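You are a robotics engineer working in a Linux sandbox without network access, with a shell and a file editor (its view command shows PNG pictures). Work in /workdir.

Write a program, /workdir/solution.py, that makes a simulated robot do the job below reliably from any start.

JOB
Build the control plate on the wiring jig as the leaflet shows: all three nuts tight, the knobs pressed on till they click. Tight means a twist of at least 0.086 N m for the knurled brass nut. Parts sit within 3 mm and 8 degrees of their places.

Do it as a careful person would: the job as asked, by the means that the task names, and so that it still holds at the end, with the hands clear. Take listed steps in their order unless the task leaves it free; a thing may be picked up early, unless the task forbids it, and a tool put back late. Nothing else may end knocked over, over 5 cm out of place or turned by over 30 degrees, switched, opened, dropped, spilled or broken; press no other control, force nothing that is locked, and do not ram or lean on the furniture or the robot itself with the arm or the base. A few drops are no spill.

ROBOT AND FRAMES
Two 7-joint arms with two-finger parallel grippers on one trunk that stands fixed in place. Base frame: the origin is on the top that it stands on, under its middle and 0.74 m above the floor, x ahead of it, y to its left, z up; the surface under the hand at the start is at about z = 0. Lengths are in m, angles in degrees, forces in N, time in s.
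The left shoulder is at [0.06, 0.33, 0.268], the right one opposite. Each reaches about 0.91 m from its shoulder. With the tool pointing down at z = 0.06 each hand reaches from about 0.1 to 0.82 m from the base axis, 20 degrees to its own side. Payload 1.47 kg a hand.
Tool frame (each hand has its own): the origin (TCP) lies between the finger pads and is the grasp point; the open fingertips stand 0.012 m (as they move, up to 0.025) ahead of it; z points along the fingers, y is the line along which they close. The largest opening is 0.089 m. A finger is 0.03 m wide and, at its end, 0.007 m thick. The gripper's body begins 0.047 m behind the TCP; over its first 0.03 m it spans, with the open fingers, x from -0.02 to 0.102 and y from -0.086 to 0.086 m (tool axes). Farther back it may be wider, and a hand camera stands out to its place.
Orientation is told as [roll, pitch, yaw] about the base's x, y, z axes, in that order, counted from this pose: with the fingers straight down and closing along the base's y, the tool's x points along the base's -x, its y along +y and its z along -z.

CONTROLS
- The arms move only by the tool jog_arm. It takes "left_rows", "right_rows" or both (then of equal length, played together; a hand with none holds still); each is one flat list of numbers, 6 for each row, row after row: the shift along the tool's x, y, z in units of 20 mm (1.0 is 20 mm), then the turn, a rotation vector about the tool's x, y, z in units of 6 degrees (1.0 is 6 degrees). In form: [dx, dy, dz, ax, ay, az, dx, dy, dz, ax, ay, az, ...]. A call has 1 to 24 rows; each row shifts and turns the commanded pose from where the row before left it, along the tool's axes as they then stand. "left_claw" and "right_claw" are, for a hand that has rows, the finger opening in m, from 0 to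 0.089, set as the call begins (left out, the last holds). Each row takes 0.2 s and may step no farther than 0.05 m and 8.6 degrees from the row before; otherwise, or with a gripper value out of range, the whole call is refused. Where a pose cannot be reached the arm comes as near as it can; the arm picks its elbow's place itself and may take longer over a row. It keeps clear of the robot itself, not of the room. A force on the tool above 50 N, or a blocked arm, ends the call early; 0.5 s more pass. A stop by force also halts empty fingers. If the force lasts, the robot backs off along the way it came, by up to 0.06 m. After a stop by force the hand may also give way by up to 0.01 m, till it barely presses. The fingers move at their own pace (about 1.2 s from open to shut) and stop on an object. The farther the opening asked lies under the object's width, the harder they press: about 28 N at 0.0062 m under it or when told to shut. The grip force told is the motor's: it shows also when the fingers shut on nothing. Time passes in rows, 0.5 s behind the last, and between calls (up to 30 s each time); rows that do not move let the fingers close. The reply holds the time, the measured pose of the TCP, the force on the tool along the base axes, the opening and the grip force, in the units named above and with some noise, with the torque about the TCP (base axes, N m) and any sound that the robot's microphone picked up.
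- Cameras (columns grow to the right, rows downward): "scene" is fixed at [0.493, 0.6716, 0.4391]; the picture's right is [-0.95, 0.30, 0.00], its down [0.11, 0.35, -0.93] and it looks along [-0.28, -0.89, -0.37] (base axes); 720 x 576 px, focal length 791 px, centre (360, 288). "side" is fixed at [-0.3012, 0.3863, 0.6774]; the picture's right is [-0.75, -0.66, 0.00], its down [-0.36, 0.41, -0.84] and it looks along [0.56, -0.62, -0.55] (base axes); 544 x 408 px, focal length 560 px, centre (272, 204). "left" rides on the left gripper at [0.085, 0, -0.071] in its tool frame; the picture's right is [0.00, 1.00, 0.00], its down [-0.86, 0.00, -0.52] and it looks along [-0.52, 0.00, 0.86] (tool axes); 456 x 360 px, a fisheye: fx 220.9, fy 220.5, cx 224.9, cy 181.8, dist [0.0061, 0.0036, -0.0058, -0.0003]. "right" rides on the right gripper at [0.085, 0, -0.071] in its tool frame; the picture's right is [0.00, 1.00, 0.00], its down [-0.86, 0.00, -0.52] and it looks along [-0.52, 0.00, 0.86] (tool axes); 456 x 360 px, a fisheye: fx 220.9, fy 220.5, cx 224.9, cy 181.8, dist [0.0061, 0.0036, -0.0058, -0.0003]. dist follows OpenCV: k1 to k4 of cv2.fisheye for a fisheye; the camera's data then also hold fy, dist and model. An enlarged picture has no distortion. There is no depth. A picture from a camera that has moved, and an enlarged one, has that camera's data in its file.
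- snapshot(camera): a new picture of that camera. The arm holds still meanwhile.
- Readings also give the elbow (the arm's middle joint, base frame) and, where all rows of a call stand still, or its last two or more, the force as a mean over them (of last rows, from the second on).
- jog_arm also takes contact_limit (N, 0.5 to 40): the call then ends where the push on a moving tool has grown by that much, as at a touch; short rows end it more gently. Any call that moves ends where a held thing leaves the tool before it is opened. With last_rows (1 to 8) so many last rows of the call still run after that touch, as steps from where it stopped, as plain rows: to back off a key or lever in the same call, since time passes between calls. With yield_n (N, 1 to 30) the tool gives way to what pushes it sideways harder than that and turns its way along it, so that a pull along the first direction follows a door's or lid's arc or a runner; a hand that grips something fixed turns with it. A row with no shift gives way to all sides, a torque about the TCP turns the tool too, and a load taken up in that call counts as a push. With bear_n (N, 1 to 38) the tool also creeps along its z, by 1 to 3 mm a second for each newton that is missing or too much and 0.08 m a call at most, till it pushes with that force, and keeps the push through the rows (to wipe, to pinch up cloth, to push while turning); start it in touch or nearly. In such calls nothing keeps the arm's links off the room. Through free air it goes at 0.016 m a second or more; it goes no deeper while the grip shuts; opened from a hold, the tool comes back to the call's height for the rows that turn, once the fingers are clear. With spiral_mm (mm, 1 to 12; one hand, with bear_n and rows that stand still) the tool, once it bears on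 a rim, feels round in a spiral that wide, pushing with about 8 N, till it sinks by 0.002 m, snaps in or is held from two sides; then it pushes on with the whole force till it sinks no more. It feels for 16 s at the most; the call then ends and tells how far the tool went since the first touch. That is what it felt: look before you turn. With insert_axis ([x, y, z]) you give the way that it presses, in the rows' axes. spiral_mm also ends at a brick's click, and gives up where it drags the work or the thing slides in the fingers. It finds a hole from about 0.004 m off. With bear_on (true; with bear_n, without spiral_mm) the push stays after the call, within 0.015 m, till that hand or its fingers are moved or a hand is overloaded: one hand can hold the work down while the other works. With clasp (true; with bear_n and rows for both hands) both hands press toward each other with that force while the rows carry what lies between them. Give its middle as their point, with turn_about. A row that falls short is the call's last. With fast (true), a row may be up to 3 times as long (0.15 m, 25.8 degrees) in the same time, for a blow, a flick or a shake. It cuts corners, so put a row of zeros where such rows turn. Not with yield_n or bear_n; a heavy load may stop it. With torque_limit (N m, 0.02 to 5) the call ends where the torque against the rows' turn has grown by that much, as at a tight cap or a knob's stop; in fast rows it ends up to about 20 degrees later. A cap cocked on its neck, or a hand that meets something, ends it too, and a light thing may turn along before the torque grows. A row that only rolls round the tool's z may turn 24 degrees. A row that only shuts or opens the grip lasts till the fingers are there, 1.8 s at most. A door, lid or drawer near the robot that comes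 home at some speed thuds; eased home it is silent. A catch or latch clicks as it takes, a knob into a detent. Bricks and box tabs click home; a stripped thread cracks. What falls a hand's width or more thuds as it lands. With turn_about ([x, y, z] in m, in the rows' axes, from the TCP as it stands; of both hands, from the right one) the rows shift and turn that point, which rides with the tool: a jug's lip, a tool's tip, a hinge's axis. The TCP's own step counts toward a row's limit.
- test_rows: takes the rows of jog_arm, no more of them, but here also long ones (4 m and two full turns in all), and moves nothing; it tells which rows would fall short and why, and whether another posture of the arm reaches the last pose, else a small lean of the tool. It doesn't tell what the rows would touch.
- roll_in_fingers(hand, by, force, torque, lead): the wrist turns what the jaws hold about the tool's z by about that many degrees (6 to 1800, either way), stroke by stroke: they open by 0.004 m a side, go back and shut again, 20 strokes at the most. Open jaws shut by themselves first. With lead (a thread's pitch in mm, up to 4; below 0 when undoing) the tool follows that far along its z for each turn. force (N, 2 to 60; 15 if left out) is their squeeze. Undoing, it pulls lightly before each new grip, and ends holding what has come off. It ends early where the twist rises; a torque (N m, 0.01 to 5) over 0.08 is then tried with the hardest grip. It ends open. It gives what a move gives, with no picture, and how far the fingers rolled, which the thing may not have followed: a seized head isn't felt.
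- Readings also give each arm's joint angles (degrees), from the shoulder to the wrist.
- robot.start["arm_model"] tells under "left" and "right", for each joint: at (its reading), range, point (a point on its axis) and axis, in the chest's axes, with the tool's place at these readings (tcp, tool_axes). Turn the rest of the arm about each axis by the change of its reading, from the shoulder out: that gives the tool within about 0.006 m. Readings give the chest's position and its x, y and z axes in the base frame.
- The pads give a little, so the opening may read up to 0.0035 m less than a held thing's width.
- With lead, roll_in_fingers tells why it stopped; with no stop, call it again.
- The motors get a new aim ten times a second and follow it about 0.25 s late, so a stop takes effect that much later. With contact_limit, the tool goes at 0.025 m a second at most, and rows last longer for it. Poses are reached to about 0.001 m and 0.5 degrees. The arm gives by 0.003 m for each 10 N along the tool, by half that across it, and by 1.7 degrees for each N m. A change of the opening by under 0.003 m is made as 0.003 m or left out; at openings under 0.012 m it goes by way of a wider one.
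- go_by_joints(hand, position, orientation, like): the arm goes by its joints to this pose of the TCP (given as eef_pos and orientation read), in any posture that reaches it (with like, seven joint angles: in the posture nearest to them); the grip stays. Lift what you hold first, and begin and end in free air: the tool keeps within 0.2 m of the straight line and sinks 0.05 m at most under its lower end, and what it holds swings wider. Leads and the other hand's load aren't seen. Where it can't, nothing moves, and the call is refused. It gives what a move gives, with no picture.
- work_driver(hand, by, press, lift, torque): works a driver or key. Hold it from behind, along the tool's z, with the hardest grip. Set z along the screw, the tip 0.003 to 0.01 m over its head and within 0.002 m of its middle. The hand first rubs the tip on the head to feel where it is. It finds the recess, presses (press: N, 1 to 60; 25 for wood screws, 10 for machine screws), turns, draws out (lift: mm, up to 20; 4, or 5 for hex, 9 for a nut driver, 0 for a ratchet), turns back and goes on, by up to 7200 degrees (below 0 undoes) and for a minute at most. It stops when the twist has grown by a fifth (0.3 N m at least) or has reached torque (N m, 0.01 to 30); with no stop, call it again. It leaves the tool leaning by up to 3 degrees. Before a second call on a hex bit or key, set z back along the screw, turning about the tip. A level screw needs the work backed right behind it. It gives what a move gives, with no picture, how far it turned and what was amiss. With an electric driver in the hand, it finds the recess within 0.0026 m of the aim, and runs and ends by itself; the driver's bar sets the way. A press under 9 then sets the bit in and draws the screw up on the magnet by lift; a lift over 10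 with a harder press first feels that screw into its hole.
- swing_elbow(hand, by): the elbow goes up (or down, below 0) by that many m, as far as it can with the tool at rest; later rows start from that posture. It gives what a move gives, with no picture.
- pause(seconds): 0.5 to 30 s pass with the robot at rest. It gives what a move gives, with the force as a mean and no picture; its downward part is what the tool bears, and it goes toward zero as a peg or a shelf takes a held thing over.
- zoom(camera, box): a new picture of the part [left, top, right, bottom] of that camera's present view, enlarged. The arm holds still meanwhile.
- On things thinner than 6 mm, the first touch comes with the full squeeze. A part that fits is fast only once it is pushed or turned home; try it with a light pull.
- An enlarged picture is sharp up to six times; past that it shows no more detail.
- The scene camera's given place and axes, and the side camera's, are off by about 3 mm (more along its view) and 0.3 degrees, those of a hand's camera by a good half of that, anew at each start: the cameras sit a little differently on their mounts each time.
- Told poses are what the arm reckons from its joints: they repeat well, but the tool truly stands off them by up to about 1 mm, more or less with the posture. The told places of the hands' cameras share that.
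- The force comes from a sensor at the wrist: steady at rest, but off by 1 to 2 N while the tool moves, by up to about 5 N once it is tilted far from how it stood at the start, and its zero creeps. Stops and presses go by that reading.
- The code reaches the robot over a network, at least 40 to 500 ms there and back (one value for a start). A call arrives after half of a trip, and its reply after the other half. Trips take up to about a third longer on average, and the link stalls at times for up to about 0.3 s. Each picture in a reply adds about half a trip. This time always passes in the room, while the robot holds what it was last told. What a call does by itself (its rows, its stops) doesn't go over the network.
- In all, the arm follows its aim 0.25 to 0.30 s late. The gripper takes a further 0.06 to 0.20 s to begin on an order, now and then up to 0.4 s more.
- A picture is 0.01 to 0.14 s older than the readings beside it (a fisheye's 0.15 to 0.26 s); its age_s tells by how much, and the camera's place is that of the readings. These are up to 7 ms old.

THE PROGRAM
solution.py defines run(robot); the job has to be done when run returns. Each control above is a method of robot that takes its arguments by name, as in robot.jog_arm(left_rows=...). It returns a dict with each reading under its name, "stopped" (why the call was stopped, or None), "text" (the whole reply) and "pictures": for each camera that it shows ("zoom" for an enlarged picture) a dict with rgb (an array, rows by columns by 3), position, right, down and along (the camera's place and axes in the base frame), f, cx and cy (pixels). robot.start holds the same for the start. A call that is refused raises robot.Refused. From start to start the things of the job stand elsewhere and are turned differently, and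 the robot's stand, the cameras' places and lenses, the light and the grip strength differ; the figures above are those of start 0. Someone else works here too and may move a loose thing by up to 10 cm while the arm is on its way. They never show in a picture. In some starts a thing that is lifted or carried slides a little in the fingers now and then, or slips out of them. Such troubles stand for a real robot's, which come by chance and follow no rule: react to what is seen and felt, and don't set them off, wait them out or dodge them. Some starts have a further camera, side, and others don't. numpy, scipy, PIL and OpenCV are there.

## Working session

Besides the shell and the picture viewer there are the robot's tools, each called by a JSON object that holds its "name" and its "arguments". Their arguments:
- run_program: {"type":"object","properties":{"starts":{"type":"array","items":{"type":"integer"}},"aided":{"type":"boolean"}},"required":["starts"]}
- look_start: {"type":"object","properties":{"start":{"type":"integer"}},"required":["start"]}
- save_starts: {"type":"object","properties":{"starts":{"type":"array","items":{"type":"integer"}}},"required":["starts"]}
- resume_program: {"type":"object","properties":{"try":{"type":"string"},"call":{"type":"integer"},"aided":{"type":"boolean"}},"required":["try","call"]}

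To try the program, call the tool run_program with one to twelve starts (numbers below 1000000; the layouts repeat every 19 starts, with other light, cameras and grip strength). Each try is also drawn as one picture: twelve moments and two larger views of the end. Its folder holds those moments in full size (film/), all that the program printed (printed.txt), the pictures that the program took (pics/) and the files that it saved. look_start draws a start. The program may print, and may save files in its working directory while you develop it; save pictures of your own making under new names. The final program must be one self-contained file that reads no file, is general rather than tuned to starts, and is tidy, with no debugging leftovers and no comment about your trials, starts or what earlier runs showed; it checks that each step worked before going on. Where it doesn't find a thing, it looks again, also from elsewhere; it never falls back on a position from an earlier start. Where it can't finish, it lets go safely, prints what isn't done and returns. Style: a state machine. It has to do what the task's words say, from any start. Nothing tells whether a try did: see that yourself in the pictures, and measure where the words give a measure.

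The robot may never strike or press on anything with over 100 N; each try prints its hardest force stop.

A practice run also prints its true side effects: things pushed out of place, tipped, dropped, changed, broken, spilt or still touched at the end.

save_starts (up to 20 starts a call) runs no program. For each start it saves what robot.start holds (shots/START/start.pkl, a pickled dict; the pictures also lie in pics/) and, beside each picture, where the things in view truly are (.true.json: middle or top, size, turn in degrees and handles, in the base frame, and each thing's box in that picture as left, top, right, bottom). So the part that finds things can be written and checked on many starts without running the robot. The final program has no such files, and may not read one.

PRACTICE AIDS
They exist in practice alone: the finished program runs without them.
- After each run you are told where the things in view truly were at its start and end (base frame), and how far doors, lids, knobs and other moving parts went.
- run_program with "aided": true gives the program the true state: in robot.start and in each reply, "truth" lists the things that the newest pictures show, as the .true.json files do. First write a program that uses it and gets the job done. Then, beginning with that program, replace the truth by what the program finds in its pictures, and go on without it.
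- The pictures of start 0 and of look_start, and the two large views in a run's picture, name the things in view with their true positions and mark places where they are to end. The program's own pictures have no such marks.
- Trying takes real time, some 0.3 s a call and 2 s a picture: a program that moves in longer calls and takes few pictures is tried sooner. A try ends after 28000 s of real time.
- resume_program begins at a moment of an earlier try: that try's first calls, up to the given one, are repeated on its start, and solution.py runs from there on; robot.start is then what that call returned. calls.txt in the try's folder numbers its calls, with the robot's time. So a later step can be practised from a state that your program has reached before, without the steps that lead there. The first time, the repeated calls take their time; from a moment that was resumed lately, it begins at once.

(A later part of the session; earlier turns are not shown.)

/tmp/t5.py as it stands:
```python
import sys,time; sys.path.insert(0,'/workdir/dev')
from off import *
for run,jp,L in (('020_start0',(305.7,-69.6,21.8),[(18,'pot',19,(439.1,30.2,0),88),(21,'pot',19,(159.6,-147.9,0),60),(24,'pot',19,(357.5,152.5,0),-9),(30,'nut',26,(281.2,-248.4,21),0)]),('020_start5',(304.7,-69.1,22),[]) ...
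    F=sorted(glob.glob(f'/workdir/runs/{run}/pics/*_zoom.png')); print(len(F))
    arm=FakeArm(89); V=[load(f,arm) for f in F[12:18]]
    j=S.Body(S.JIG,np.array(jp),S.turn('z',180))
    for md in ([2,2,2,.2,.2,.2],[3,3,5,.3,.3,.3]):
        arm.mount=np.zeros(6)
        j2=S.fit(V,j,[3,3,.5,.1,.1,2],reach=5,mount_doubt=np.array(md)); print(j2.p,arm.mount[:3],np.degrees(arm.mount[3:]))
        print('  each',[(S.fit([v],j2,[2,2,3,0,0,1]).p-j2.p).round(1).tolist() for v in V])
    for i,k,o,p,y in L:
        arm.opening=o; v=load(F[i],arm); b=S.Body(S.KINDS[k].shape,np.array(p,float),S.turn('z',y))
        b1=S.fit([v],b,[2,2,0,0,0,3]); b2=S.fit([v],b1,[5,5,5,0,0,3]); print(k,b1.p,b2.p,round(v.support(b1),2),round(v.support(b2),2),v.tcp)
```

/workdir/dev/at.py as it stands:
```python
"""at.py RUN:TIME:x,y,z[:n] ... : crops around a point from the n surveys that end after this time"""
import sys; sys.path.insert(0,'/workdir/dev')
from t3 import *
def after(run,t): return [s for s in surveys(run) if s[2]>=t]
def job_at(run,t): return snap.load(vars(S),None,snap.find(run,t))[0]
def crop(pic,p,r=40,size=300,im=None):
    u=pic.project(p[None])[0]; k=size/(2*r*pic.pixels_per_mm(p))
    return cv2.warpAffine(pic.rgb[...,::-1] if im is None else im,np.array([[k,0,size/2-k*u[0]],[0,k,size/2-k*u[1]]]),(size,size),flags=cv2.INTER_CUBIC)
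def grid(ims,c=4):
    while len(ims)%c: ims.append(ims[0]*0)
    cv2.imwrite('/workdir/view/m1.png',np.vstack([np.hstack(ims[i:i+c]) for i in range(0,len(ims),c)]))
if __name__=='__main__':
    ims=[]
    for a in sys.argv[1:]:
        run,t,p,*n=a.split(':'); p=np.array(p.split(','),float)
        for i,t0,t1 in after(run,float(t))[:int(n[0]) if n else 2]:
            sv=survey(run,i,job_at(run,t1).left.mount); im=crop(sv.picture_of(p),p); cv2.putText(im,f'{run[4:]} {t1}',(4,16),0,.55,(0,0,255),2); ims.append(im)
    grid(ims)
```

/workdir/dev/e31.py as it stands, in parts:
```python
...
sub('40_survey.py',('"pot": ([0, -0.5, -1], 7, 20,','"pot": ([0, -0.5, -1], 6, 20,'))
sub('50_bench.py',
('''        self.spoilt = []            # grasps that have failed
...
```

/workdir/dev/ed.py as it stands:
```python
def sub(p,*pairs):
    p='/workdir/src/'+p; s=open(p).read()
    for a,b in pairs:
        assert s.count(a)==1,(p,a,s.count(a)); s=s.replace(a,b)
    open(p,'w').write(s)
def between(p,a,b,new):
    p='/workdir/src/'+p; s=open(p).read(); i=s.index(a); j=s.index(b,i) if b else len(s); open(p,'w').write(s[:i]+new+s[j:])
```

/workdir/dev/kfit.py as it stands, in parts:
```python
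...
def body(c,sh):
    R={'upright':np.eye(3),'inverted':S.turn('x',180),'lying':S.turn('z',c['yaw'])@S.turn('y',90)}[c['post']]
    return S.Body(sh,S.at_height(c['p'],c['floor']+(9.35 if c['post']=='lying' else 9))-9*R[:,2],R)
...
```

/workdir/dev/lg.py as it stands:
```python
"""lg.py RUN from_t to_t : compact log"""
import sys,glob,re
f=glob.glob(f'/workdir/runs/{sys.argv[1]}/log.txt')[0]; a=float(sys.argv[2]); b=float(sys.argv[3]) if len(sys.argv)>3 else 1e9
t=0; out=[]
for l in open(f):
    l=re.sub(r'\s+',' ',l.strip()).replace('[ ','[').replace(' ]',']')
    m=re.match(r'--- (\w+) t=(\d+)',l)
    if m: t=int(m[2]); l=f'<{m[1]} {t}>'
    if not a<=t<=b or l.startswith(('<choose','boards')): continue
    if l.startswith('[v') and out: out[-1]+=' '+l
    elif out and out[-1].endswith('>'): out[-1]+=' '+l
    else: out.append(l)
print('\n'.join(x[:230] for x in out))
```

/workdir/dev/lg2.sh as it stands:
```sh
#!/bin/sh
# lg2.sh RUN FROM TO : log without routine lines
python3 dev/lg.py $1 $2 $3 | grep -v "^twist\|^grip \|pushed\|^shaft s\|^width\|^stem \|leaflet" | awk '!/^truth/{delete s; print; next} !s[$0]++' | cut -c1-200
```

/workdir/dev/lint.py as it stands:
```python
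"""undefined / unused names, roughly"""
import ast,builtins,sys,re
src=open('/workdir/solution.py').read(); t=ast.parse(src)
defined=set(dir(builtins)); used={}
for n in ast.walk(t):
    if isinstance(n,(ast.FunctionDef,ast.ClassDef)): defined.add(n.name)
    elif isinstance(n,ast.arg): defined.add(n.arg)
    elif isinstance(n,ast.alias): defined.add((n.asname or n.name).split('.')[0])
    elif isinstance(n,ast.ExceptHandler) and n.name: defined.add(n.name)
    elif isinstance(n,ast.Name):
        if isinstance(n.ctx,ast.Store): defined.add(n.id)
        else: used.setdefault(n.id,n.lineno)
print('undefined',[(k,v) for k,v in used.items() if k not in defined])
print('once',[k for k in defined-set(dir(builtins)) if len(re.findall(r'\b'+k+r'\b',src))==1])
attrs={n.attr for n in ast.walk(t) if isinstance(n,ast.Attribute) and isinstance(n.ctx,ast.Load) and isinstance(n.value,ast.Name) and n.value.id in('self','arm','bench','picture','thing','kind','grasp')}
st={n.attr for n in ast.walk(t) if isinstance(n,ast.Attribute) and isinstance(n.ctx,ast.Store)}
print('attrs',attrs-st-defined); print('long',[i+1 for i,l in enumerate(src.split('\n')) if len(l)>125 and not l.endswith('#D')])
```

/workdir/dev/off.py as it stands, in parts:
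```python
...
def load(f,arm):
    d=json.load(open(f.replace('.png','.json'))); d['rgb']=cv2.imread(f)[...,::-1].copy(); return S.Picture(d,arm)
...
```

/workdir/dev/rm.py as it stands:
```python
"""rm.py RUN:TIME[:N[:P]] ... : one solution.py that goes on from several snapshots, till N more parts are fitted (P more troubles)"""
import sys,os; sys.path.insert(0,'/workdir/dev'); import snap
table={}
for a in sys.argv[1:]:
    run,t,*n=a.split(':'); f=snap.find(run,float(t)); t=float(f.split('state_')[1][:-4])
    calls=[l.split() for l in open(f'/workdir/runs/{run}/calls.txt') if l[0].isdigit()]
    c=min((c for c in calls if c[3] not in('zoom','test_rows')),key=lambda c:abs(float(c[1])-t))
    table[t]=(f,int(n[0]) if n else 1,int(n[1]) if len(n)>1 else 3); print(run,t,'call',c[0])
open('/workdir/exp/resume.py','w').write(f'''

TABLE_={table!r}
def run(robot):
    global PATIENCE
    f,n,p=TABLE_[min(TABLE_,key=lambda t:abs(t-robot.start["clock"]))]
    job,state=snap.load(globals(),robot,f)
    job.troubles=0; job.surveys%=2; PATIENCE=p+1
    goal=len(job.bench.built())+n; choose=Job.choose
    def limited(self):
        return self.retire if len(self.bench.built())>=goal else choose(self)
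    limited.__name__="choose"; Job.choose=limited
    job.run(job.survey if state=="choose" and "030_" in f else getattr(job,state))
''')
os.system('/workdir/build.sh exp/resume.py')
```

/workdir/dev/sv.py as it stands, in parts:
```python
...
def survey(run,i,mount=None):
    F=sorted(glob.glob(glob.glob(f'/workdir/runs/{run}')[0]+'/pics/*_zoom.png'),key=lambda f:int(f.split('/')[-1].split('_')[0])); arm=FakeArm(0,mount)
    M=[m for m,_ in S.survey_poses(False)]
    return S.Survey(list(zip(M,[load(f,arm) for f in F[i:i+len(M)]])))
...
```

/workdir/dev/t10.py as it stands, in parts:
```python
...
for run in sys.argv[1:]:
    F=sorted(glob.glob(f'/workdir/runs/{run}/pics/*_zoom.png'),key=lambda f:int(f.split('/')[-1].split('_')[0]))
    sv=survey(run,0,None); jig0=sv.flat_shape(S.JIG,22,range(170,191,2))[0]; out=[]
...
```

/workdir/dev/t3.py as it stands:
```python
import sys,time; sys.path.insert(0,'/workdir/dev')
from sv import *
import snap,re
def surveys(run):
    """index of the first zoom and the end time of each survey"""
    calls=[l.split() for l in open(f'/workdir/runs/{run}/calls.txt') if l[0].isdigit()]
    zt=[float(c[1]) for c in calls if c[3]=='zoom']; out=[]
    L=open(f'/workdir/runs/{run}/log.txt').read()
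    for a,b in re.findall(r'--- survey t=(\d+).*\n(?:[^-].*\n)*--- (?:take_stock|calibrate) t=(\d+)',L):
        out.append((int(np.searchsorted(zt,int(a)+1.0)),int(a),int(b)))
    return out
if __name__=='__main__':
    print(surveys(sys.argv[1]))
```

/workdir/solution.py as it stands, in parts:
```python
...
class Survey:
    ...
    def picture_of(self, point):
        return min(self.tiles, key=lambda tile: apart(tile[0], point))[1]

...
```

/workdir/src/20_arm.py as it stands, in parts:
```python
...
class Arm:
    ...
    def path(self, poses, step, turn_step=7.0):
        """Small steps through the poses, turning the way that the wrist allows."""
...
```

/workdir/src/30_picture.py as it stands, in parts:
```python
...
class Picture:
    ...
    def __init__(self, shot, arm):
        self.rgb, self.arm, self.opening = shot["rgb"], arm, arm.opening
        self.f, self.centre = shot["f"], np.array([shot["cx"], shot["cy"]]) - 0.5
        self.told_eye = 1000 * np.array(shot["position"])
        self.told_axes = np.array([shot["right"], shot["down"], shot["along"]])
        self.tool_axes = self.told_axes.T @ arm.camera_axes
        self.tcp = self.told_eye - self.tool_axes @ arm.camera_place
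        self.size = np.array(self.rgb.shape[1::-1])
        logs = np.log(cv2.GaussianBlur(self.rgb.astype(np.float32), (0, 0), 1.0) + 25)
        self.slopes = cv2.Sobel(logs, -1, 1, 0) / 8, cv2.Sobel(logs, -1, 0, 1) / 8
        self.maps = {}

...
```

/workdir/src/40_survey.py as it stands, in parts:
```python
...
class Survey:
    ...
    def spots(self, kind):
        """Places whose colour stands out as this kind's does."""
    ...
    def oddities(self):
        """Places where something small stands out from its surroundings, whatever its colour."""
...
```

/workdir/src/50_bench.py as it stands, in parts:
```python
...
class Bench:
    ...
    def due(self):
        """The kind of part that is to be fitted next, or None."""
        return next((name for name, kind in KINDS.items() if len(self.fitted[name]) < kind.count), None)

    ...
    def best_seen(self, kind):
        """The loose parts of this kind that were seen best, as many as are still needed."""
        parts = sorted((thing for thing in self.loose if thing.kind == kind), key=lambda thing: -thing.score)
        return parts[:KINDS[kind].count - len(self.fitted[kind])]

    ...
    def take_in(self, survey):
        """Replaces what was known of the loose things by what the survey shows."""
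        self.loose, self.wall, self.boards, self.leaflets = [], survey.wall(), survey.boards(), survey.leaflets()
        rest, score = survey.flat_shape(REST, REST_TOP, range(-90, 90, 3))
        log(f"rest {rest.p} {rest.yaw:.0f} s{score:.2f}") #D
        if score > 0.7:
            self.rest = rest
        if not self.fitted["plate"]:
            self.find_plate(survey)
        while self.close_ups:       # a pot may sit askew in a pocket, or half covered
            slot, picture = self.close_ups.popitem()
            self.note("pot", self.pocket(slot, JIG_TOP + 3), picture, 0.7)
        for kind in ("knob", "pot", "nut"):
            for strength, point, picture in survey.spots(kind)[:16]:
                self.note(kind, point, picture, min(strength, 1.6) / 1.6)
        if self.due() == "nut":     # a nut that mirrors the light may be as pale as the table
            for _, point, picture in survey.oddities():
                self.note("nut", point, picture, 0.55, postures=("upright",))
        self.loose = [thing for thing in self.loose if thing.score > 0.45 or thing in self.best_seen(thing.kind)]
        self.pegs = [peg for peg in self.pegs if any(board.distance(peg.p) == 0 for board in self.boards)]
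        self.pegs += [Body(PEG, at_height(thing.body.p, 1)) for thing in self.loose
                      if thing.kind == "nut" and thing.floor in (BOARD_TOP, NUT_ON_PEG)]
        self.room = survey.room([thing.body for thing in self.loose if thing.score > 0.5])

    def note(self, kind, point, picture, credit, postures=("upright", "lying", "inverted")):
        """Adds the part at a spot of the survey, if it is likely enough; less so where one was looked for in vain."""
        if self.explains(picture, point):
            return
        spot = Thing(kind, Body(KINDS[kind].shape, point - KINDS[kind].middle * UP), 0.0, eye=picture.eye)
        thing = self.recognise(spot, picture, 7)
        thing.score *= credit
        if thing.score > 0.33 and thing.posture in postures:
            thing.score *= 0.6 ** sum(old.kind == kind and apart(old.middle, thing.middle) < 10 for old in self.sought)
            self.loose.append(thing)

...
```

View /workdir/view/m1.png

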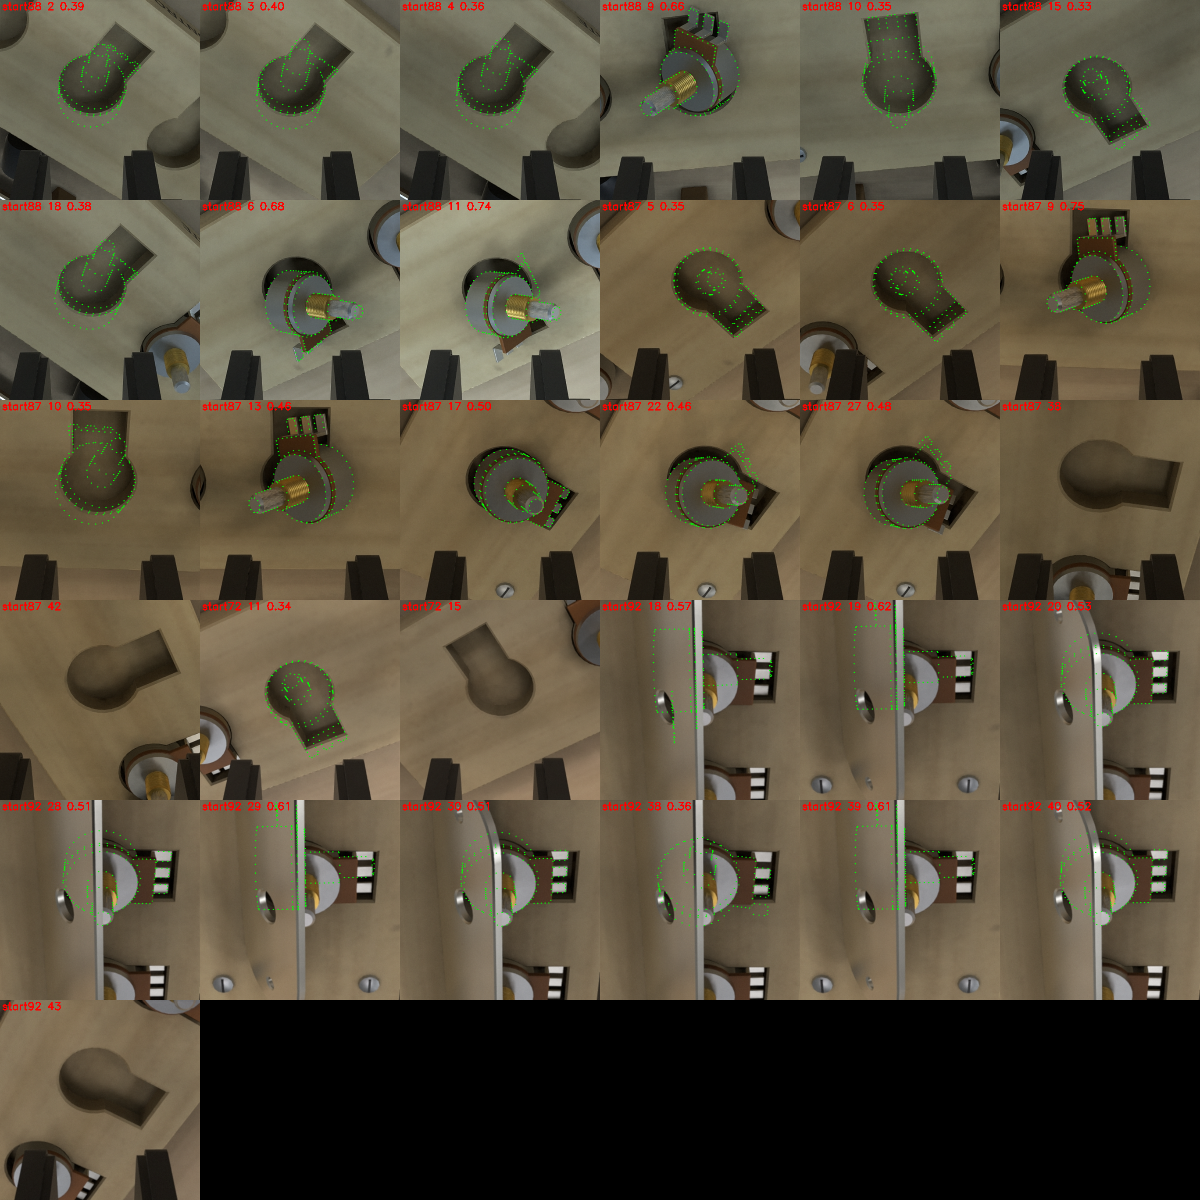

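```bash
cd /workdir && python3 - <<'E'
import sys; sys.path.insert(0,'dev')
from ed import *
sub('50_bench.py',
('picture, 0.7)\n        for kind','picture, 0.75, most_lean=70)\n        for kind'),
('picture, 0.55, postures=("upright",))','picture, 0.55, most_lean=45)'),
('credit, postures=("upright", "lying", "inverted")):','credit, most_lean=180):'),
('thing.posture in postures:','thing.body.lean <= most_lean:'))
E
python3 dev/lint.py; python3 dev/rm.py 057_start88:331:2:4 057_start85:1014:1:4 057_start92:2382:1:4 057_start88:2660:1:4
```

```text
undefined []
once ['fit_nut', 'fit_plate', 'fit_knob', 'fit_pot']
attrs set()
long [1137, 1159, 1203, 1220, 1266, 1584, 1747, 2052, 2127]
057_start88 330.7 call 180
057_start85 1013.8 call 674
057_start92 2382.4 call 1356
057_start88 2659.5 call 1503
```

{"name": "resume_program", "arguments": {"try": "057_start85", "call": 674}}

```text
start 85: the program ran to its end; ended at 1143 s after 70 calls; force stops 0; side effects: none; picture: runs/063_start85/film.png
truly, at the start (base frame, m): control pot middle [0.379, 0.071, 0.017], turned 33.0 degrees; control pot middle [0.038, -0.108, 0.017], turned -110.0 degrees; control pot middle [0.192, -0.279, 0.017], turned -154.0 degrees; control plate middle [0.392, -0.138, 0.015], turned -98.0 degrees; knurled brass nut middle [0.336, -0.373, 0.024], turned 86.0 degrees; black dome knob middle [0.419, -0.441, 0.023], turned 4.0 degrees; knurled brass nut middle [0.386, -0.377, 0.024], turned 86.0 degrees; black dome knob middle [0.326, -0.282, 0.009], turned -163.0 degrees; knurled brass nut middle [0.436, -0.38, 0.024], turned 86.0 degrees; black dome knob middle [0.238, -0.41, 0.009], turned -159.0 degrees; control plate leaflet middle [0.591, -0.099, 0.133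], turned -88.0 degrees; plate rest middle [0.392, -0.138, 0.007], turned -98.0 degrees; knob board middle [0.384, -0.405, 0.013], turned -94.0 degrees; pole piece middle [0.394, 0.196, 0.021], turned -90.0 degrees; pole piece middle [0.362, 0.196, 0.021], turned -90.0 degrees; pole piece middle [0.33, 0.196, 0.021], turned -90.0 degrees
truly, at the end (base frame, m): control pot middle [0.299, -0.17, 0.03], turned -91.0 degrees; control pot middle [0.3, -0.126, 0.03], turned -91.0 degrees; control pot middle [0.3, -0.215, 0.03], turned -90.0 degrees; control plate middle [0.305, -0.171, 0.028], turned -90.0 degrees; knurled brass nut middle [0.304, -0.17, 0.037], turned 90.0 degrees; black dome knob middle [0.419, -0.441, 0.023], turned 4.0 degrees; knurled brass nut middle [0.386, -0.377, 0.024], turned 86.0 degrees; black dome knob middle [0.326, -0.282, 0.009], turned -163.0 degrees; knurled brass nut middle [0.436, -0.38, 0.024], turned 86.0 degrees; black dome knob middle [0.238, -0.41, 0.009], turned -159.0 degrees; plate rest middle [0.393, -0.138, 0.007], turned -98.0 degrees; pole piece middle [0.298, 0.196, 0.021], turned -90.0 degrees; pole piece middle [0.266, 0.196, 0.021], turned -90.0 degrees; drilled pole block middle [0.33, 0.22, 0.009], turned -90.0 degrees; control plate leaflet middle [0.591, -0.099, 0.133], turned -88.0 degrees; black bass cover middle [0.425, 0.34, 0.009], turned -90.0 degrees
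Not done: 3 nuts not tight; 3 knobs not clicked
```

{"name": "resume_program", "arguments": {"try": "057_start88", "call": 180}}

```text
start 88: the program ran to its end; ended at 808 s after 266 calls; force stops 0; side effects: none; picture: runs/064_start88/film.png
truly, at the start (base frame, m): control pot middle [0.325, 0.09, 0.017], turned 7.0 degrees; control pot middle [0.383, 0.102, 0.017], turned -142.0 degrees; control pot middle [0.125, -0.127, 0.017], turned -35.0 degrees; control plate middle [0.346, -0.091, 0.015], turned -92.0 degrees; knurled brass nut middle [0.265, -0.302, 0.024], turned 118.0 degrees; black dome knob middle [0.306, -0.069, 0.009], turned -67.0 degrees; knurled brass nut middle [0.309, -0.279, 0.024], turned 118.0 degrees; black dome knob middle [0.186, -0.331, 0.009], turned -110.0 degrees; knurled brass nut middle [0.353, -0.256, 0.024], turned 118.0 degrees; black dome knob middle [0.271, -0.245, 0.009], turned -172.0 degrees; control plate leaflet middle [0.542, -0.022, 0.133], turned -89.0 degrees; knob board middle [0.322, -0.304, 0.013], turned -62.0 degrees; plate rest middle [0.346, -0.091, 0.007], turned -92.0 degrees
truly, at the end (base frame, m): control pot middle [0.25, -0.115, 0.03], turned -89.0 degrees; control pot middle [0.25, -0.025, 0.03], turned -89.0 degrees; control pot middle [0.25, -0.07, 0.03], turned -90.0 degrees; control plate middle [0.346, -0.091, 0.015], turned -92.0 degrees; knurled brass nut middle [0.265, -0.302, 0.024], turned 118.0 degrees; black dome knob middle [0.306, -0.069, 0.009], turned -67.0 degrees; knurled brass nut middle [0.309, -0.279, 0.024], turned 118.0 degrees; black dome knob middle [0.186, -0.331, 0.009], turned -110.0 degrees; knurled brass nut middle [0.353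, -0.256, 0.024], turned 118.0 degrees; black dome knob middle [0.271, -0.245, 0.009], turned -172.0 degrees; plate rest middle [0.346, -0.091, 0.007], turned -92.0 degrees; control plate leaflet middle [0.542, -0.022, 0.133], turned -89.0 degrees; pole piece middle [0.28, 0.296, 0.021], turned -90.0 degrees; pole piece middle [0.312, 0.296, 0.021], turned -90.0 degrees; pole piece middle [0.248, 0.296, 0.021], turned -90.0 degrees; pole piece middle [0.344, 0.296, 0.021], turned -90.0 degrees
Trouble in choose: no pot is in sight
Not done: 1 plate not on the pots; 3 nuts not tight; 3 knobs not clicked
```

{"name": "resume_program", "arguments": {"try": "057_start88", "call": 1503}}

```text
start 88: the program ran to its end; ended at 2785 s after 81 calls; force stops 1, the hardest at 56 N; side effects: none; picture: runs/065_start88/film.png
truly, at the start (base frame, m): control pot middle [0.325, 0.09, 0.017], turned 7.0 degrees; control pot middle [0.383, 0.102, 0.017], turned -142.0 degrees; control pot middle [0.125, -0.127, 0.017], turned -35.0 degrees; control plate middle [0.346, -0.091, 0.015], turned -92.0 degrees; knurled brass nut middle [0.265, -0.302, 0.024], turned 118.0 degrees; black dome knob middle [0.306, -0.069, 0.009], turned -67.0 degrees; knurled brass nut middle [0.309, -0.279, 0.024], turned 118.0 degrees; black dome knob middle [0.186, -0.331, 0.009], turned -110.0 degrees; knurled brass nut middle [0.353, -0.256, 0.024], turned 118.0 degrees; black dome knob middle [0.271, -0.245, 0.009], turned -172.0 degrees; control plate leaflet middle [0.542, -0.022, 0.133], turned -89.0 degrees; knob board middle [0.322, -0.304, 0.013], turned -62.0 degrees; plate rest middle [0.346, -0.091, 0.007], turned -92.0 degrees
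truly, at the end (base frame, m): control pot middle [0.251, -0.025, 0.03], turned -92.0 degrees; control pot middle [0.251, -0.115, 0.03], turned -93.0 degrees; control pot middle [0.251, -0.07, 0.03], turned -93.0 degrees; control plate middle [0.255, -0.07, 0.028], turned -90.0 degrees; knurled brass nut middle [0.256, -0.116, 0.032], turned -5.0 degrees; black dome knob middle [0.256, -0.116, 0.047], turned 136.0 degrees; knurled brass nut middle [0.256, -0.025, 0.032], turned 0.0 degrees; black dome knob middle [0.256, -0.025, 0.046], turned 39.0 degrees; knurled brass nut middle [0.256, -0.071, 0.032], turned 124.0 degrees; black dome knob middle [0.256, -0.071, 0.046], turned -158.0 degrees; plate rest middle [0.346, -0.091, 0.007], turned -92.0 degrees; control plate leaflet middle [0.542, -0.022, 0.133], turned -89.0 degrees; pole piece middle [0.28, 0.296, 0.021], turned -90.0 degrees; pole piece middle [0.312, 0.296, 0.021], turned -90.0 degrees; pole piece middle [0.248, 0.296, 0.021], turned -90.0 degrees; pole piece middle [0.344, 0.296, 0.021], turned -90.0 degrees
Not done: 1 knobs not clicked
```

```bash
cd /workdir; sh dev/lg2.sh 064_start88 0 9999 | cut -c1-190 | grep -v "plate up\|knob " | head -70; echo ======; cat runs/065_start88/log.txt | cut -c1-220; grep -n -i "force" runs/065_start88/calls.txt | cut -c1-250 | tail
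```

```text
<recover 331> seated? pot -1 off [-4.5 2.1 -0.] lean 1.0 yaw -0.1 s0.38 [v001]
seated? pot 1 off [-1.6 0.1 0.] lean 0.5 yaw 1.7 s0.30 [v002]
seated? pot 0 off [0.1 -0.6 -0.] lean 0.0 yaw -0.2 s0.83 [v003]
<survey 348> posture [50.4 -14.2 3.9 106.8 0.9 87.4 -90.6] [290.1 1.8 379.8]
<take_stock 409> rest [487.6 133.3 14.1] 6 s0.64
plate [(array([347. , -91.3, 14.1]), -2, 0.9)]
pot upright 36 [249.3 -25.2 28.] yaw 165 floor 16 s0.56
pot upright 0 [387.7 98. 7.] yaw 128 floor 0 s0.76
nut upright 0 [354.9 -256.1 24.] yaw 0 floor 21 s0.90
nut upright 0 [266.3 -302. 24.] yaw 0 floor 21 s0.87
nut upright 0 [310.5 -278.8 24.] yaw 0 floor 21 s0.88
<approach 409> grasp left pot [249. -32. 65.4] yaw 15 tilt 0 open 19.0 cost 0.3 slide None
look pot lean 36 to -96 [249.7 -25.9 28.] moved [0.4 -0.7 0.] yaw 165 floor 16 s0.74 [v004]
grasp left pot [249. -32.6 65.4] yaw 15 tilt 0 open 19.0 cost 0.2 slide None
<take 439> at grasp off [-0.1 -0.2 0.2]
<set_down 466> set down at [276.9 117.5 7.6] lean 35 touch True
<recover 479> seated? pot -1 off [1.5 -0.9 0.] lean 0.9 yaw 1.5 s0.37 [v005]
seated? pot 1 off [1.5 -0.9 0.] lean 1.1 yaw 2.0 s0.34 [v006]
seated? pot 0 off [-0.7 -0. -0.1] lean 0.3 yaw -0.7 s0.84 [v007]
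<survey 498> posture [56.3 -14.5 -1. 107.2 -0.3 87.1 -89.6] [289.2 2.3 379.7]
<take_stock 560> rest [484.8 -166.1 14.1] 1 s0.59
plate [(array([346.8, -91.5, 14.1]), -2, 0.9)]
pot upright 0 [387.5 98. 7.] yaw 128 floor 0 s0.70
nut upright 0 [266.2 -302.5 24.] yaw 0 floor 21 s0.88
nut upright 0 [354.4 -255.9 24.] yaw 0 floor 21 s0.85
nut upright 0 [310.4 -279.2 24.] yaw 0 floor 21 s0.86
<approach 560> grasp left pot [387.5 98. 38.9] yaw 30 tilt 0 open 19.0 cost 0.8 slide None
look pot lean 0 to 0 [388.1 97.6 7.] moved [0.6 -0.4 0.] yaw 129 floor 0 s0.82 [v008]
grasp left pot [388.1 97.6 38.9] yaw 30 tilt 0 open 19.0 cost 0.8 slide None
<take 589> at grasp off [1. 0.4 0.5]
<fit_pot 609> held [-0.1 -0.6 39.6] moved [0.3 -0.6 -0.] lean 0.7 yaw -178.7 s0.84 [v009]
lowered to 13.1 touch True off [0.4 0.5]
seated? pot -1 off [0.7 0.2 -0.] lean 0.4 yaw 0.1 s0.83 [v010]
TROUBLE in choose: no pot is in sight
<recover 637> seated? pot 1 off [-0.2 -1.6 -0.] lean 0.7 yaw -0.9 s0.31 [v011]
seated? pot 0 off [-0.2 0.5 -0.] lean 0.2 yaw -0.4 s0.83 [v012]
seated? pot -1 off [0.7 0.2 -0.] lean 0.3 yaw 0.0 s0.83 [v013]
<survey 654> posture [53.9 -14.4 1. 107. 0.2 87.3 -90.2] [289.2 2.3 379.9]
<take_stock 714> rest [487.5 133.4 14.1] 6 s0.64
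plate [(array([346.9, -91.3, 14.1]), -2, 0.9)]
pot upright 0 [279.5 126.7 7.] yaw -71 floor 0 s0.55
nut upright 0 [354.6 -255.8 24.] yaw 0 floor 21 s0.91
nut upright 0 [266.3 -302.2 24.] yaw 0 floor 21 s0.87
nut upright 0 [310.6 -279. 24.] yaw 0 floor 21 s0.91
<approach 714> grasp left pot [279.5 126.7 38.9] yaw 105 tilt 0 open 19.0 cost 0.2 slide None
look pot lean 0 to 0 [279.5 126.9 7.] moved [0. 0.1 0.] yaw -73 floor 0 s0.84 [v014]
grasp left pot [279.5 126.9 38.9] yaw 105 tilt 0 open 19.0 cost 0.0 slide None
<take 738> at grasp off [0. -0.4 0.8]
<fit_pot 752> held [-2.2 -0.9 39.7] moved [-2. -0.9 -0.] lean 1.7 yaw 180.0 s0.76 [v015]
lowered to 12.7 touch True off [-0. -0.6]
seated? pot 1 off [-1.1 -0.3 -0.] lean 0.5 yaw 1.0 s0.85 [v016]
seated? pot 1 off [0.5 0.3 -0.] lean 0.5 yaw 0.3 s0.84 [v017]
<retire 804>
======
--- recover t=2660 [-6  1 42]
seated? knob 1 off [-5.5  0.1 -0. ] lean 0.1 yaw 0.0 s0.41
      [v001]
--- survey t=2665 [-10   3  45]
posture [ 54.3 -14.3   0.5 107.    0.3  87.4 -90.3] [289.1   2.4 379.5]
--- take_stock t=2726 [-5 17 89]
rest [346.4 -90.9  14.1] -2 s0.90
  knob upright 0 [265.9 -99.7  37.9] yaw 0 floor 29 s0.76
  boards [([282.0, 293.0], [42.0, 169.0]), ([324.0, -303.0], [149.0, 110.0])] leaflets [([452.0, -22.0], 1, 222)]
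--- choose t=2726 [-5 17 89]
--- approach t=2726 [-5 17 89]
grasp left knob [ 260.9 -108.4   58.9] yaw 60 tilt 0 open 28.540018907690254 cost 2.8 slide None
look knob lean 0 to 0 [265.6 -99.7  37.9] moved [-0.3  0.   0. ] yaw 0 floor 29 s0.91
      [v002]
grasp left knob [ 260.6 -108.4   58.9] yaw 60 tilt 0 open 28.540018907690254 cost 2.7 slide None
--- take t=2735 [-10   3  44]
at grasp off [ 0.2  0.2 -0.1]
width 18.9
--- fit_knob t=2752 [-13   5  39]
held [-10.2  -0.5  30.3] moved [-0.5 -0.5 -0. ] lean 0.1 yaw 29.9 s0.87
      [v003]
stem [ 0.6 -0.4  0. ] s0.89
      [v004]
  lowered to 45.4 touch True off [0.4 0.2]
  spiral to 37.4 off [0.  0.3] stopped in row 3 (left hand): it sank and bears again, or is held from two sides; the commanded pose is now the measured one
seated? knob 1 off [ 0.8 -0.3  0.1] lean 0.1 yaw 0.0 s0.80
      [v005]
--- choose t=2780 [-14   4  45]
--- retire t=2780 [-14   4  45]
```

```bash
cd /workdir && grep -n "limit at" runs/057_start88/log.txt | cut -c1-200; grep -c "" runs/065_start88/calls.txt; grep -n -i "stop" runs/065_start88/calls.txt | tail -5 | cut -c1-200; tail -3 runs/065_start88/calls.txt | cut -c1-200; cat > dev/t16.py <<'E'
import sys; sys.path.insert(0,'/workdir/dev')
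from at import *
S.log=lambda *a:None
run='064_start88'
F=sorted(glob.glob(f'/workdir/runs/{run}/pics/*_zoom.png'),key=lambda f:int(f.split('/')[-1].split('_')[0])); print(len(F))
job=job_at(run,560); ims=[]
for i in range(len(F)-11):
    d=[json.load(open(f.replace('.png','.json')))['position'][2] for f in F[i:i+12]]
    if min(d)>0.33:
        sv=survey(run,i,job.left.mount); p=np.array([279.5,126.7,10]); ims.append(crop(sv.picture_of(p),p))
        print(i,[(round(s,2),q[:2].round().astype(int).tolist()) for s,q,_ in sv.spots('pot')])
grid(ims)
E
python3 dev/t16.py
```

```text
118:move stopped in row 2 (left hand): the force on the tool passed its limit at 56 N (the readings are from after the stop); the commanded pose is now the measured one [258.6 -33.8  85.7] [258.6 -33.
119:TROUBLE in set_down: the left arm was stopped: stopped in row 2 (left hand): the force on the tool passed its limit at 56 N (the readings are from after the stop); the commanded pose is now the me
1584
1582 2780.6 s zoom
1583 2781.5 s test_rows
1584 2784.4 s jog_arm
53
3 [(1.88, [258, -73]), (1.84, [187, -332]), (1.83, [308, -69]), (1.75, [273, -247]), (1.72, [502, -106]), (1.7, [503, -204]), (1.68, [387, 98]), (1.65, [501, -121]), (1.26, [350, -25]), (1.21, [346, -157]), (1.14, [501, -155]), (1.12, [496, -241])]
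19 [(1.79, [308, -68]), (1.78, [187, -332]), (1.75, [273, -247]), (1.73, [502, -198]), (1.69, [500, -116]), (1.67, [258, -72]), (1.53, [387, 98]), (1.23, [350, -25]), (1.22, [345, -157]), (1.15, [502, -94]), (1.14, [500, -149]), (1.02, [495, -238])]
37 [(1.81, [308, -69]), (1.79, [187, -332]), (1.75, [273, -247]), (1.72, [501, -106]), (1.71, [258, -74]), (1.7, [503, -203]), (1.67, [501, -121]), (1.3, [260, -27]), (1.26, [350, -25]), (1.23, [346, -158]), (1.16, [501, -155]), (1.14, [281, 127]), (1.13, [494, -240])]
```

View /workdir/view/m1.png

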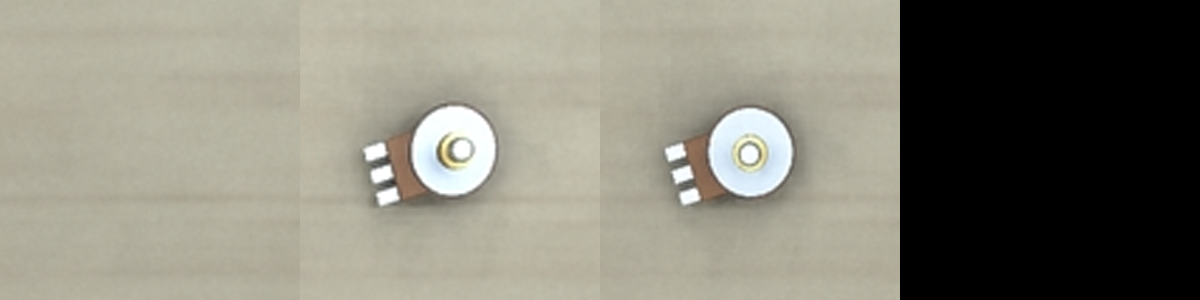

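```bash
cd /workdir && python3 - <<'E'
import sys; sys.path.insert(0,'dev')
from ed import *
sub('50_bench.py',
('''        if self.due() == "nut":     # a nut that mirrors the light may be as pale as the table
            for _, point, picture in survey.oddities():
                self.note("nut", point, picture, 0.55, most_lean=45)
''','''            if kind == self.due() and len(self.fitted[kind]) + sum(part.score > 0.5 for part in self.best_seen(kind)) < 3:
                for _, point, picture in survey.oddities():     # a part that mirrors the light loses its colour
                    self.note(kind, point, picture, 0.55, most_lean=45)
'''))
E
cat > dev/t16.py <<'E'
import sys; sys.path.insert(0,'/workdir/dev')
from at import *
S.log=lambda *a:None
run='064_start88'
job=job_at(run,560); b=job.bench
sv=survey(run,19,job.left.mount); t=time.time(); b.take_in(sv); print(time.time()-t,len(sv.oddities()))
for x in b.loose: print('  ',x.kind,x.middle,round(x.body.lean),x.floor,round(x.score,2))
E
python3 dev/t16.py; ls runs | grep 05[34]_ | tr '\n' ' '
```

```text
85.8628077507019 138
   plate [346.83 -91.45  15.25] 0 14.1 0.9
   knob [ 187.44 -331.57    9.  ] 0 0.0 0.81
   knob [ 272.8  -245.95    9.5 ] 89 0.0 0.78
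   knob [307.88 -68.98   9.46] 89 0.0 0.79
   pot [387.54  98.04   7.  ] 0 0.0 0.7
   pot [279.85 126.28   7.  ] 0 0.0 0.35
   nut [ 266.16 -302.49   24.  ] 0 21.0 0.88
   nut [ 354.42 -255.94   24.  ] 0 21.0 0.85
   nut [ 310.43 -279.2    24.  ] 0 21.0 0.86
053_start41 053_start42 053_start43 053_start44 053_start45 053_start46 053_start50 053_start52 053_start53 053_start54 054_start55 054_start56 054_start57 054_start58 054_start59 054_start60 054_start61 054_start62 054_start63 054_start64 054_start65 054_start66 
```

```bash
cd /workdir && sed -i 's/self.note(kind, point, picture, 0.55, most_lean=45)/self.note(kind, point, picture, 0.6, most_lean=45)/' src/50_bench.py && (OMP_NUM_THREADS=1 python3 dev/t5.py $(ls runs | grep "^05[34]_") > view/a.txt 2>&1 & OMP_NUM_THREADS=1 python3 dev/t5.py $(ls runs | grep "^05[67]_") > view/b.txt 2>&1; wait); cat view/a.txt view/b.txt | cut -c1-200
```

```text
053_start41 11s rest off 0.0 0.0 first: ['pot', 'pot', 'pot']
053_start42 9s rest off 0.0 0.0 first: ['pot', 'pot', 'pot']
053_start43 9s rest off 0.0 0.0 first: ['pot', 'pot', 'pot']
053_start44 10s rest off 0.0 0.0 first: ['pot', 'pot', 'pot']
053_start45 10s rest off 0.0 0.0 first: ['pot', 'pot', 'pot']
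053_start46 9s rest off 0.0 0.0 first: ['pot', 'pot', 'pot']
    MISS nut [ 431. -283.   24.] tilt 0 nearest 5.9
053_start50 8s rest off 0.0 0.0 first: ['pot', 'pot', 'pot']
    MISS pot [383. 102.  17.] tilt 0 nearest 8.4
    MISS pot [ 125. -127.   17.] tilt 0 nearest 9.9
    MISS plate [346. -91.  15.] tilt 0 nearest 4.7
    MISS nut [ 265. -302.   24.] tilt 0 nearest 5.6
    MISS nut [ 309. -279.   24.] tilt 0 nearest 5.4
    MISS nut [ 353. -256.   24.] tilt 0 nearest 6.4
    MISS knob [306. -69.   9.] tilt 90 nearest 5.6
    MISS knob [ 186. -331.    9.] tilt 0 nearest 7.5
    MISS knob [ 271. -245.    9.] tilt 90 nearest 5.2
053_start52 8s rest off 0.0 0.0 first: ['pot', 'pot', 'pot']
    knob [ 499. -182.    9.] tilt 90 foot -0.003: lean 0 floor 0 s0.58
053_start53 9s rest off 0.0 0.0 first: ['pot', 'pot', 'pot']
    knob [ 124. -217.    9.] tilt 0 foot 0.0: lean 87 floor 0 s0.61
053_start54 9s rest off 0.0 0.0 first: ['pot', 'pot', 'pot']
054_start55 8s rest off 0.0 0.0 first: ['pot', 'pot', 'pot']
054_start56 9s rest off 0.0 0.0 first: ['pot', 'pot', 'pot']
054_start57 9s rest off 0.0 0.0 first: ['pot', 'pot', 'pot']
054_start58 9s rest off 0.0 0.0 first: ['pot', 'pot', 'pot']
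    knob [428.  36.   9.] tilt 180 foot 0.0: lean 0 floor 0 s0.81
054_start59 8s rest off 0.0 0.0 first: ['pot', 'pot', 'pot']
054_start60 11s rest off 0.0 0.0 first: ['pot', 'pot', 'pot']
054_start61 9s rest off 0.0 0.0 first: ['pot', 'pot', 'pot']
054_start62 9s rest off 0.0 0.0 first: ['pot', 'pot', 'pot']
054_start63 9s rest off 0.0 0.0 first: ['pot', 'pot', 'pot']
054_start64 11s rest off 0.0 0.0 first: ['pot', 'pot', 'pot']
    MISS nut [ 258. -360.   24.] tilt 0 nearest 5.1
    MISS nut [ 308. -360.   24.] tilt 0 nearest 5.7
054_start65 9s rest off 0.0 0.0 first: ['pot', 'pot', 'pot']
    nut [ 431. -283.   24.] tilt 0 foot 0.021: lean 0 floor 14 s0.78
054_start66 9s rest off 0.0 0.0 first: ['pot', 'pot', 'pot']
    MISS nut [ 336. -373.   24.] tilt 0 nearest 5.1
056_start67 9s rest off 0.0 0.0 first: ['pot', 'pot', 'pot']
056_start68 8s rest off 0.0 0.0 first: ['pot', 'pot', 'pot']
056_start69 8s rest off 0.0 0.0 first: ['pot', 'pot', 'pot']
    knob [306. -69.   9.] tilt 90 foot -0.003: lean 0 floor 0 s0.60
056_start70 9s rest off 0.0 0.0 first: ['pot', 'pot', 'pot']
    knob [ 253. -131.    9.] tilt 0 foot 0.0: lean 90 floor 0 s0.63
056_start71 8s rest off 0.0 0.0 first: ['pot', 'pot', 'pot']
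    knob [ 499. -182.    9.] tilt 90 foot -0.003: lean 0 floor 0 s0.55
056_start72 9s rest off 0.0 0.0 first: ['pot', 'pot', 'pot']
056_start73 9s rest off 0.0 0.0 first: ['pot', 'pot', 'pot']
    pot [250. 140.  17.] tilt 0 foot 0.0: lean 0 floor 0 s0.50
056_start74 9s rest off 0.0 0.0 first: ['pot', 'pot', 'pot']
056_start75 9s rest off 0.0 0.0 first: ['pot', 'pot', 'pot']
056_start76 9s rest off 0.0 0.0 first: ['pot', 'pot', 'pot']
056_start77 8s rest off 0.0 0.0 first: ['pot', 'pot', 'pot']
    knob [428.  36.   9.] tilt 180 foot 0.0: lean 0 floor 0 s0.79
056_start79 11s rest off 0.0 0.0 first: ['pot', 'pot', 'pot']
057_start78 9s rest off 0.0 0.0 first: ['pot', 'pot', 'pot']
057_start80 9s rest off 0.0 0.0 first: ['pot', 'pot', 'pot']
    knob [ 465. -330.    9.] tilt 0 foot 0.0: lean 90 floor 0 s0.67
057_start81 9s rest off 0.0 0.0 first: ['pot', 'pot', 'pot']
    MISS nut [ 418. -280.   24.] tilt 0 nearest 4.7
057_start82 9s rest off 0.0 0.0 first: ['pot', 'pot', 'pot']
057_start83 6s rest off 0.0 0.0 first: ['pot', 'pot', 'pot']
057_start84 9s rest off 0.0 0.0 first: ['pot', 'pot', 'pot']
    nut [ 431. -283.   24.] tilt 0 foot 0.021: lean 0 floor 14 s0.77
057_start85 10s rest off 0.0 0.0 first: ['pot', 'pot', 'pot']
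    MISS nut [ 336. -373.   24.] tilt 0 nearest 5.7
    MISS nut [ 386. -377.   24.] tilt 0 nearest 6.3
    MISS nut [ 436. -380.   24.] tilt 0 nearest 5.8
057_start87 9s rest off 0.0 0.0 first: ['pot', 'pot', 'pot']
057_start88 9s rest off 0.0 0.0 first: ['pot', 'pot', 'pot']
    knob [306. -69.   9.] tilt 90 foot -0.003: lean 0 floor 0 s0.65
057_start90 8s rest off 0.0 0.0 first: ['pot', 'pot', 'pot']
    knob [ 499. -182.    9.] tilt 90 foot -0.003: lean 0 floor 0 s0.55
057_start91 9s rest off 0.0 0.0 first: ['pot', 'pot', 'pot']
057_start92 9s rest off 0.0 0.0 first: ['pot', 'pot', 'pot']
    MISS nut [ 424. -296.   24.] tilt 0 nearest 4.3
```

```bash
cd /workdir && cat final.sh build.sh dev/lint.py; for f in src/*.py; do awk -v f=$f 'length>120 && !/#D$/ {print f":"NR": "$0}' $f; done
```

```text
#!/bin/sh
# the self-contained build: no debug lines
cd /workdir; cat $(ls src/*.py | grep -v 15_debug) | grep -v '#D$' | python3 -c "
import sys,re
s=sys.stdin.read(); s=re.sub(r'\n{4,}','\n\n\n',s); sys.stdout.write(s)" > solution.py; python3 -m py_compile solution.py; python3 dev/lint.py
#!/bin/sh
# usage: build.sh [experiment file appended at the end]
cd /workdir; cat src/*.py $1 > solution.py; python3 -m py_compile solution.py
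"""undefined / unused names, roughly"""
import ast,builtins,sys,re
src=open('/workdir/solution.py').read(); t=ast.parse(src)
defined=set(dir(builtins)); used={}
for n in ast.walk(t):
    if isinstance(n,(ast.FunctionDef,ast.ClassDef)): defined.add(n.name)
    elif isinstance(n,ast.arg): defined.add(n.arg)
    elif isinstance(n,ast.alias): defined.add((n.asname or n.name).split('.')[0])
    elif isinstance(n,ast.ExceptHandler) and n.name: defined.add(n.name)
    elif isinstance(n,ast.Name):
        if isinstance(n.ctx,ast.Store): defined.add(n.id)
        else: used.setdefault(n.id,n.lineno)
print('undefined',[(k,v) for k,v in used.items() if k not in defined])
print('once',[k for k in defined-set(dir(builtins)) if len(re.findall(r'\b'+k+r'\b',src))==1])
attrs={n.attr for n in ast.walk(t) if isinstance(n,ast.Attribute) and isinstance(n.ctx,ast.Load) and isinstance(n.value,ast.Name) and n.value.id in('self','arm','bench','picture','thing','kind','grasp')}
st={n.attr for n in ast.walk(t) if isinstance(n,ast.Attribute) and isinstance(n.ctx,ast.Store)}
print('attrs',attrs-st-defined); print('long',[i+1 for i,l in enumerate(src.split('\n')) if len(l)>125 and not l.endswith('#D')])
src/25_shapes.py:133:         edges += [line([-28, 61 * side, 0], [28, 61 * side, 0], 10), line([8 * side, -45, -10], [8 * side, 45, -10], 14)]
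src/25_shapes.py:158:              [(4.5, 17, 4.5, 22.5), (3.0, 24.5, 3.0, 32)], [(4.5, 16.2, BUSHING_TOP), (3.0, BUSHING_TOP, SHAFT_TOP - 0.6)])
src/40_survey.py:88:             spots += self.peaks(cv2.GaussianBlur(np.float32(np.minimum(odd, 20)), (0, 0), 5) * shown / 4, picture, window, 8)
src/50_bench.py:102:         guesses.append(Body(expected.shape, middle + along * axes[:, 0] + spin @ (expected.p - middle), spin @ expected.R))
src/50_bench.py:160:                   if thing.floor > plate.body.p[2] + 1 and plate.body.distance(at_height(thing.middle, thing.floor)) < 2]
src/50_bench.py:216:                     whole = max(1, *(len(picture.outline(body)[0]) for body in (thing.body, Body(thing.body.shape, thing.body.p))))
src/50_bench.py:218:                     yield thing, min(0.03 * apart(thing.middle, centre), 0.2) + 0.4 * (1 - seen / whole) + 0.2 * step * rare
src/50_bench.py:222:         rated = [(replace(sighted, score=0.0), 1.0), *self.hypotheses(sighted, picture, radius, KINDS[sighted.kind].leans)]
src/50_bench.py:238:                 facing = [guess for guess in guesses if guess.own(picture.eye)[2] > np.linalg.norm(guess.p - picture.eye) / 2]
src/50_bench.py:239:                 body = fit([picture], picture.search(facing, 9, 1.5, others)[0], [3, 3, 3, 6, 6, 3], reach=3, others=others)
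src/50_bench.py:281:             others = {"pot": [self.jig], "plate": [body for body in self.built() if body.shape is not PLATE]}.get(kind, [])
src/50_bench.py:282:             body, _ = picture.search([place.turned(yaw) for yaw in (range(-6, 7) if kind == "plate" else [0])], 5, 0.5, others)
src/50_bench.py:303:         stems = [replace(stem, p=at_height(along_ray(picture.eye, top, z + NUT_HEIGHT), stem.p[2])) for z in np.arange(27, 39, 0.25)]
src/50_bench.py:325:             if kind == self.due() and len(self.fitted[kind]) + sum(part.score > 0.5 for part in self.best_seen(kind)) < 3:
src/50_bench.py:349:             found += [survey.flat_shape(PLATE, 40, range(-90, 90, 3)), survey.flat_shape(PLATE, 11, range(-90, 90, 3), (-45, 45))]
src/60_plan.py:148:     """Ways to slide a part to where it can be gripped, the shortest first; a short one may push the plate's rest along."""
src/60_plan.py:214:             hubs = [replace(hub_pose(arm, hub.p[2], arm.winding(hub) + wrap(pose.yaw - hub.yaw)), tilt=min(pose.tilt, 25))
src/60_plan.py:280:             free = spot[2] or min(bench.room_at(body.hull).min(), clearance([pose], arm.opening + 9, bench.obstacles())[0]) > 6
src/70_job.py:54:         """Takes the empty hand high over the table, from however tight a corner, and gives the arm its plain posture."""
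src/70_job.py:116:         return picture, None if slid or unsure or body.lean > min(3.5 * leeway, 5 if kind.shape is PLATE else 8) else body
src/70_job.py:141:         pose = Pose(at_height(self.bench.jig.point([0.2, PITCH * slot, 0]), tips + tip_ahead(width)), self.bench.jig.yaw - 90)
src/70_job.py:182:             if attempt == 3 or max(apart(body.point([0, y, 0]), place.point([0, y, 0])) for y in ends) < 1.1 + 0.3 * attempt:
src/70_job.py:349:         if self.lower(pose, JIG_TOP + 3, POCKET_FLOOR - 4, seat=POCKET_FLOOR + 2.5, force=8, spiral=3) > POCKET_FLOOR + 3:
src/70_job.py:425:         self.grasp = Grasp(Pose(self.bench.pocket(self.slot, NUT_DOWN + 1.5 + TIP), arm.pose.yaw), KINDS["nut"].width, 0, 0)
src/70_job.py:447:         if self.lower(Pose.placing(self.held.p, stem.p, arm.pose.yaw), 51, KNOB_DOWN - 3, seat=42, force=5, spiral=2.5) > 43.5:
src/70_job.py:498:             elif arm.contorted or find_way(arm, self.bench, Pose(self.bench.pocket(0, TRAVEL_HEIGHT), arm.pose.yaw)) is None:
```

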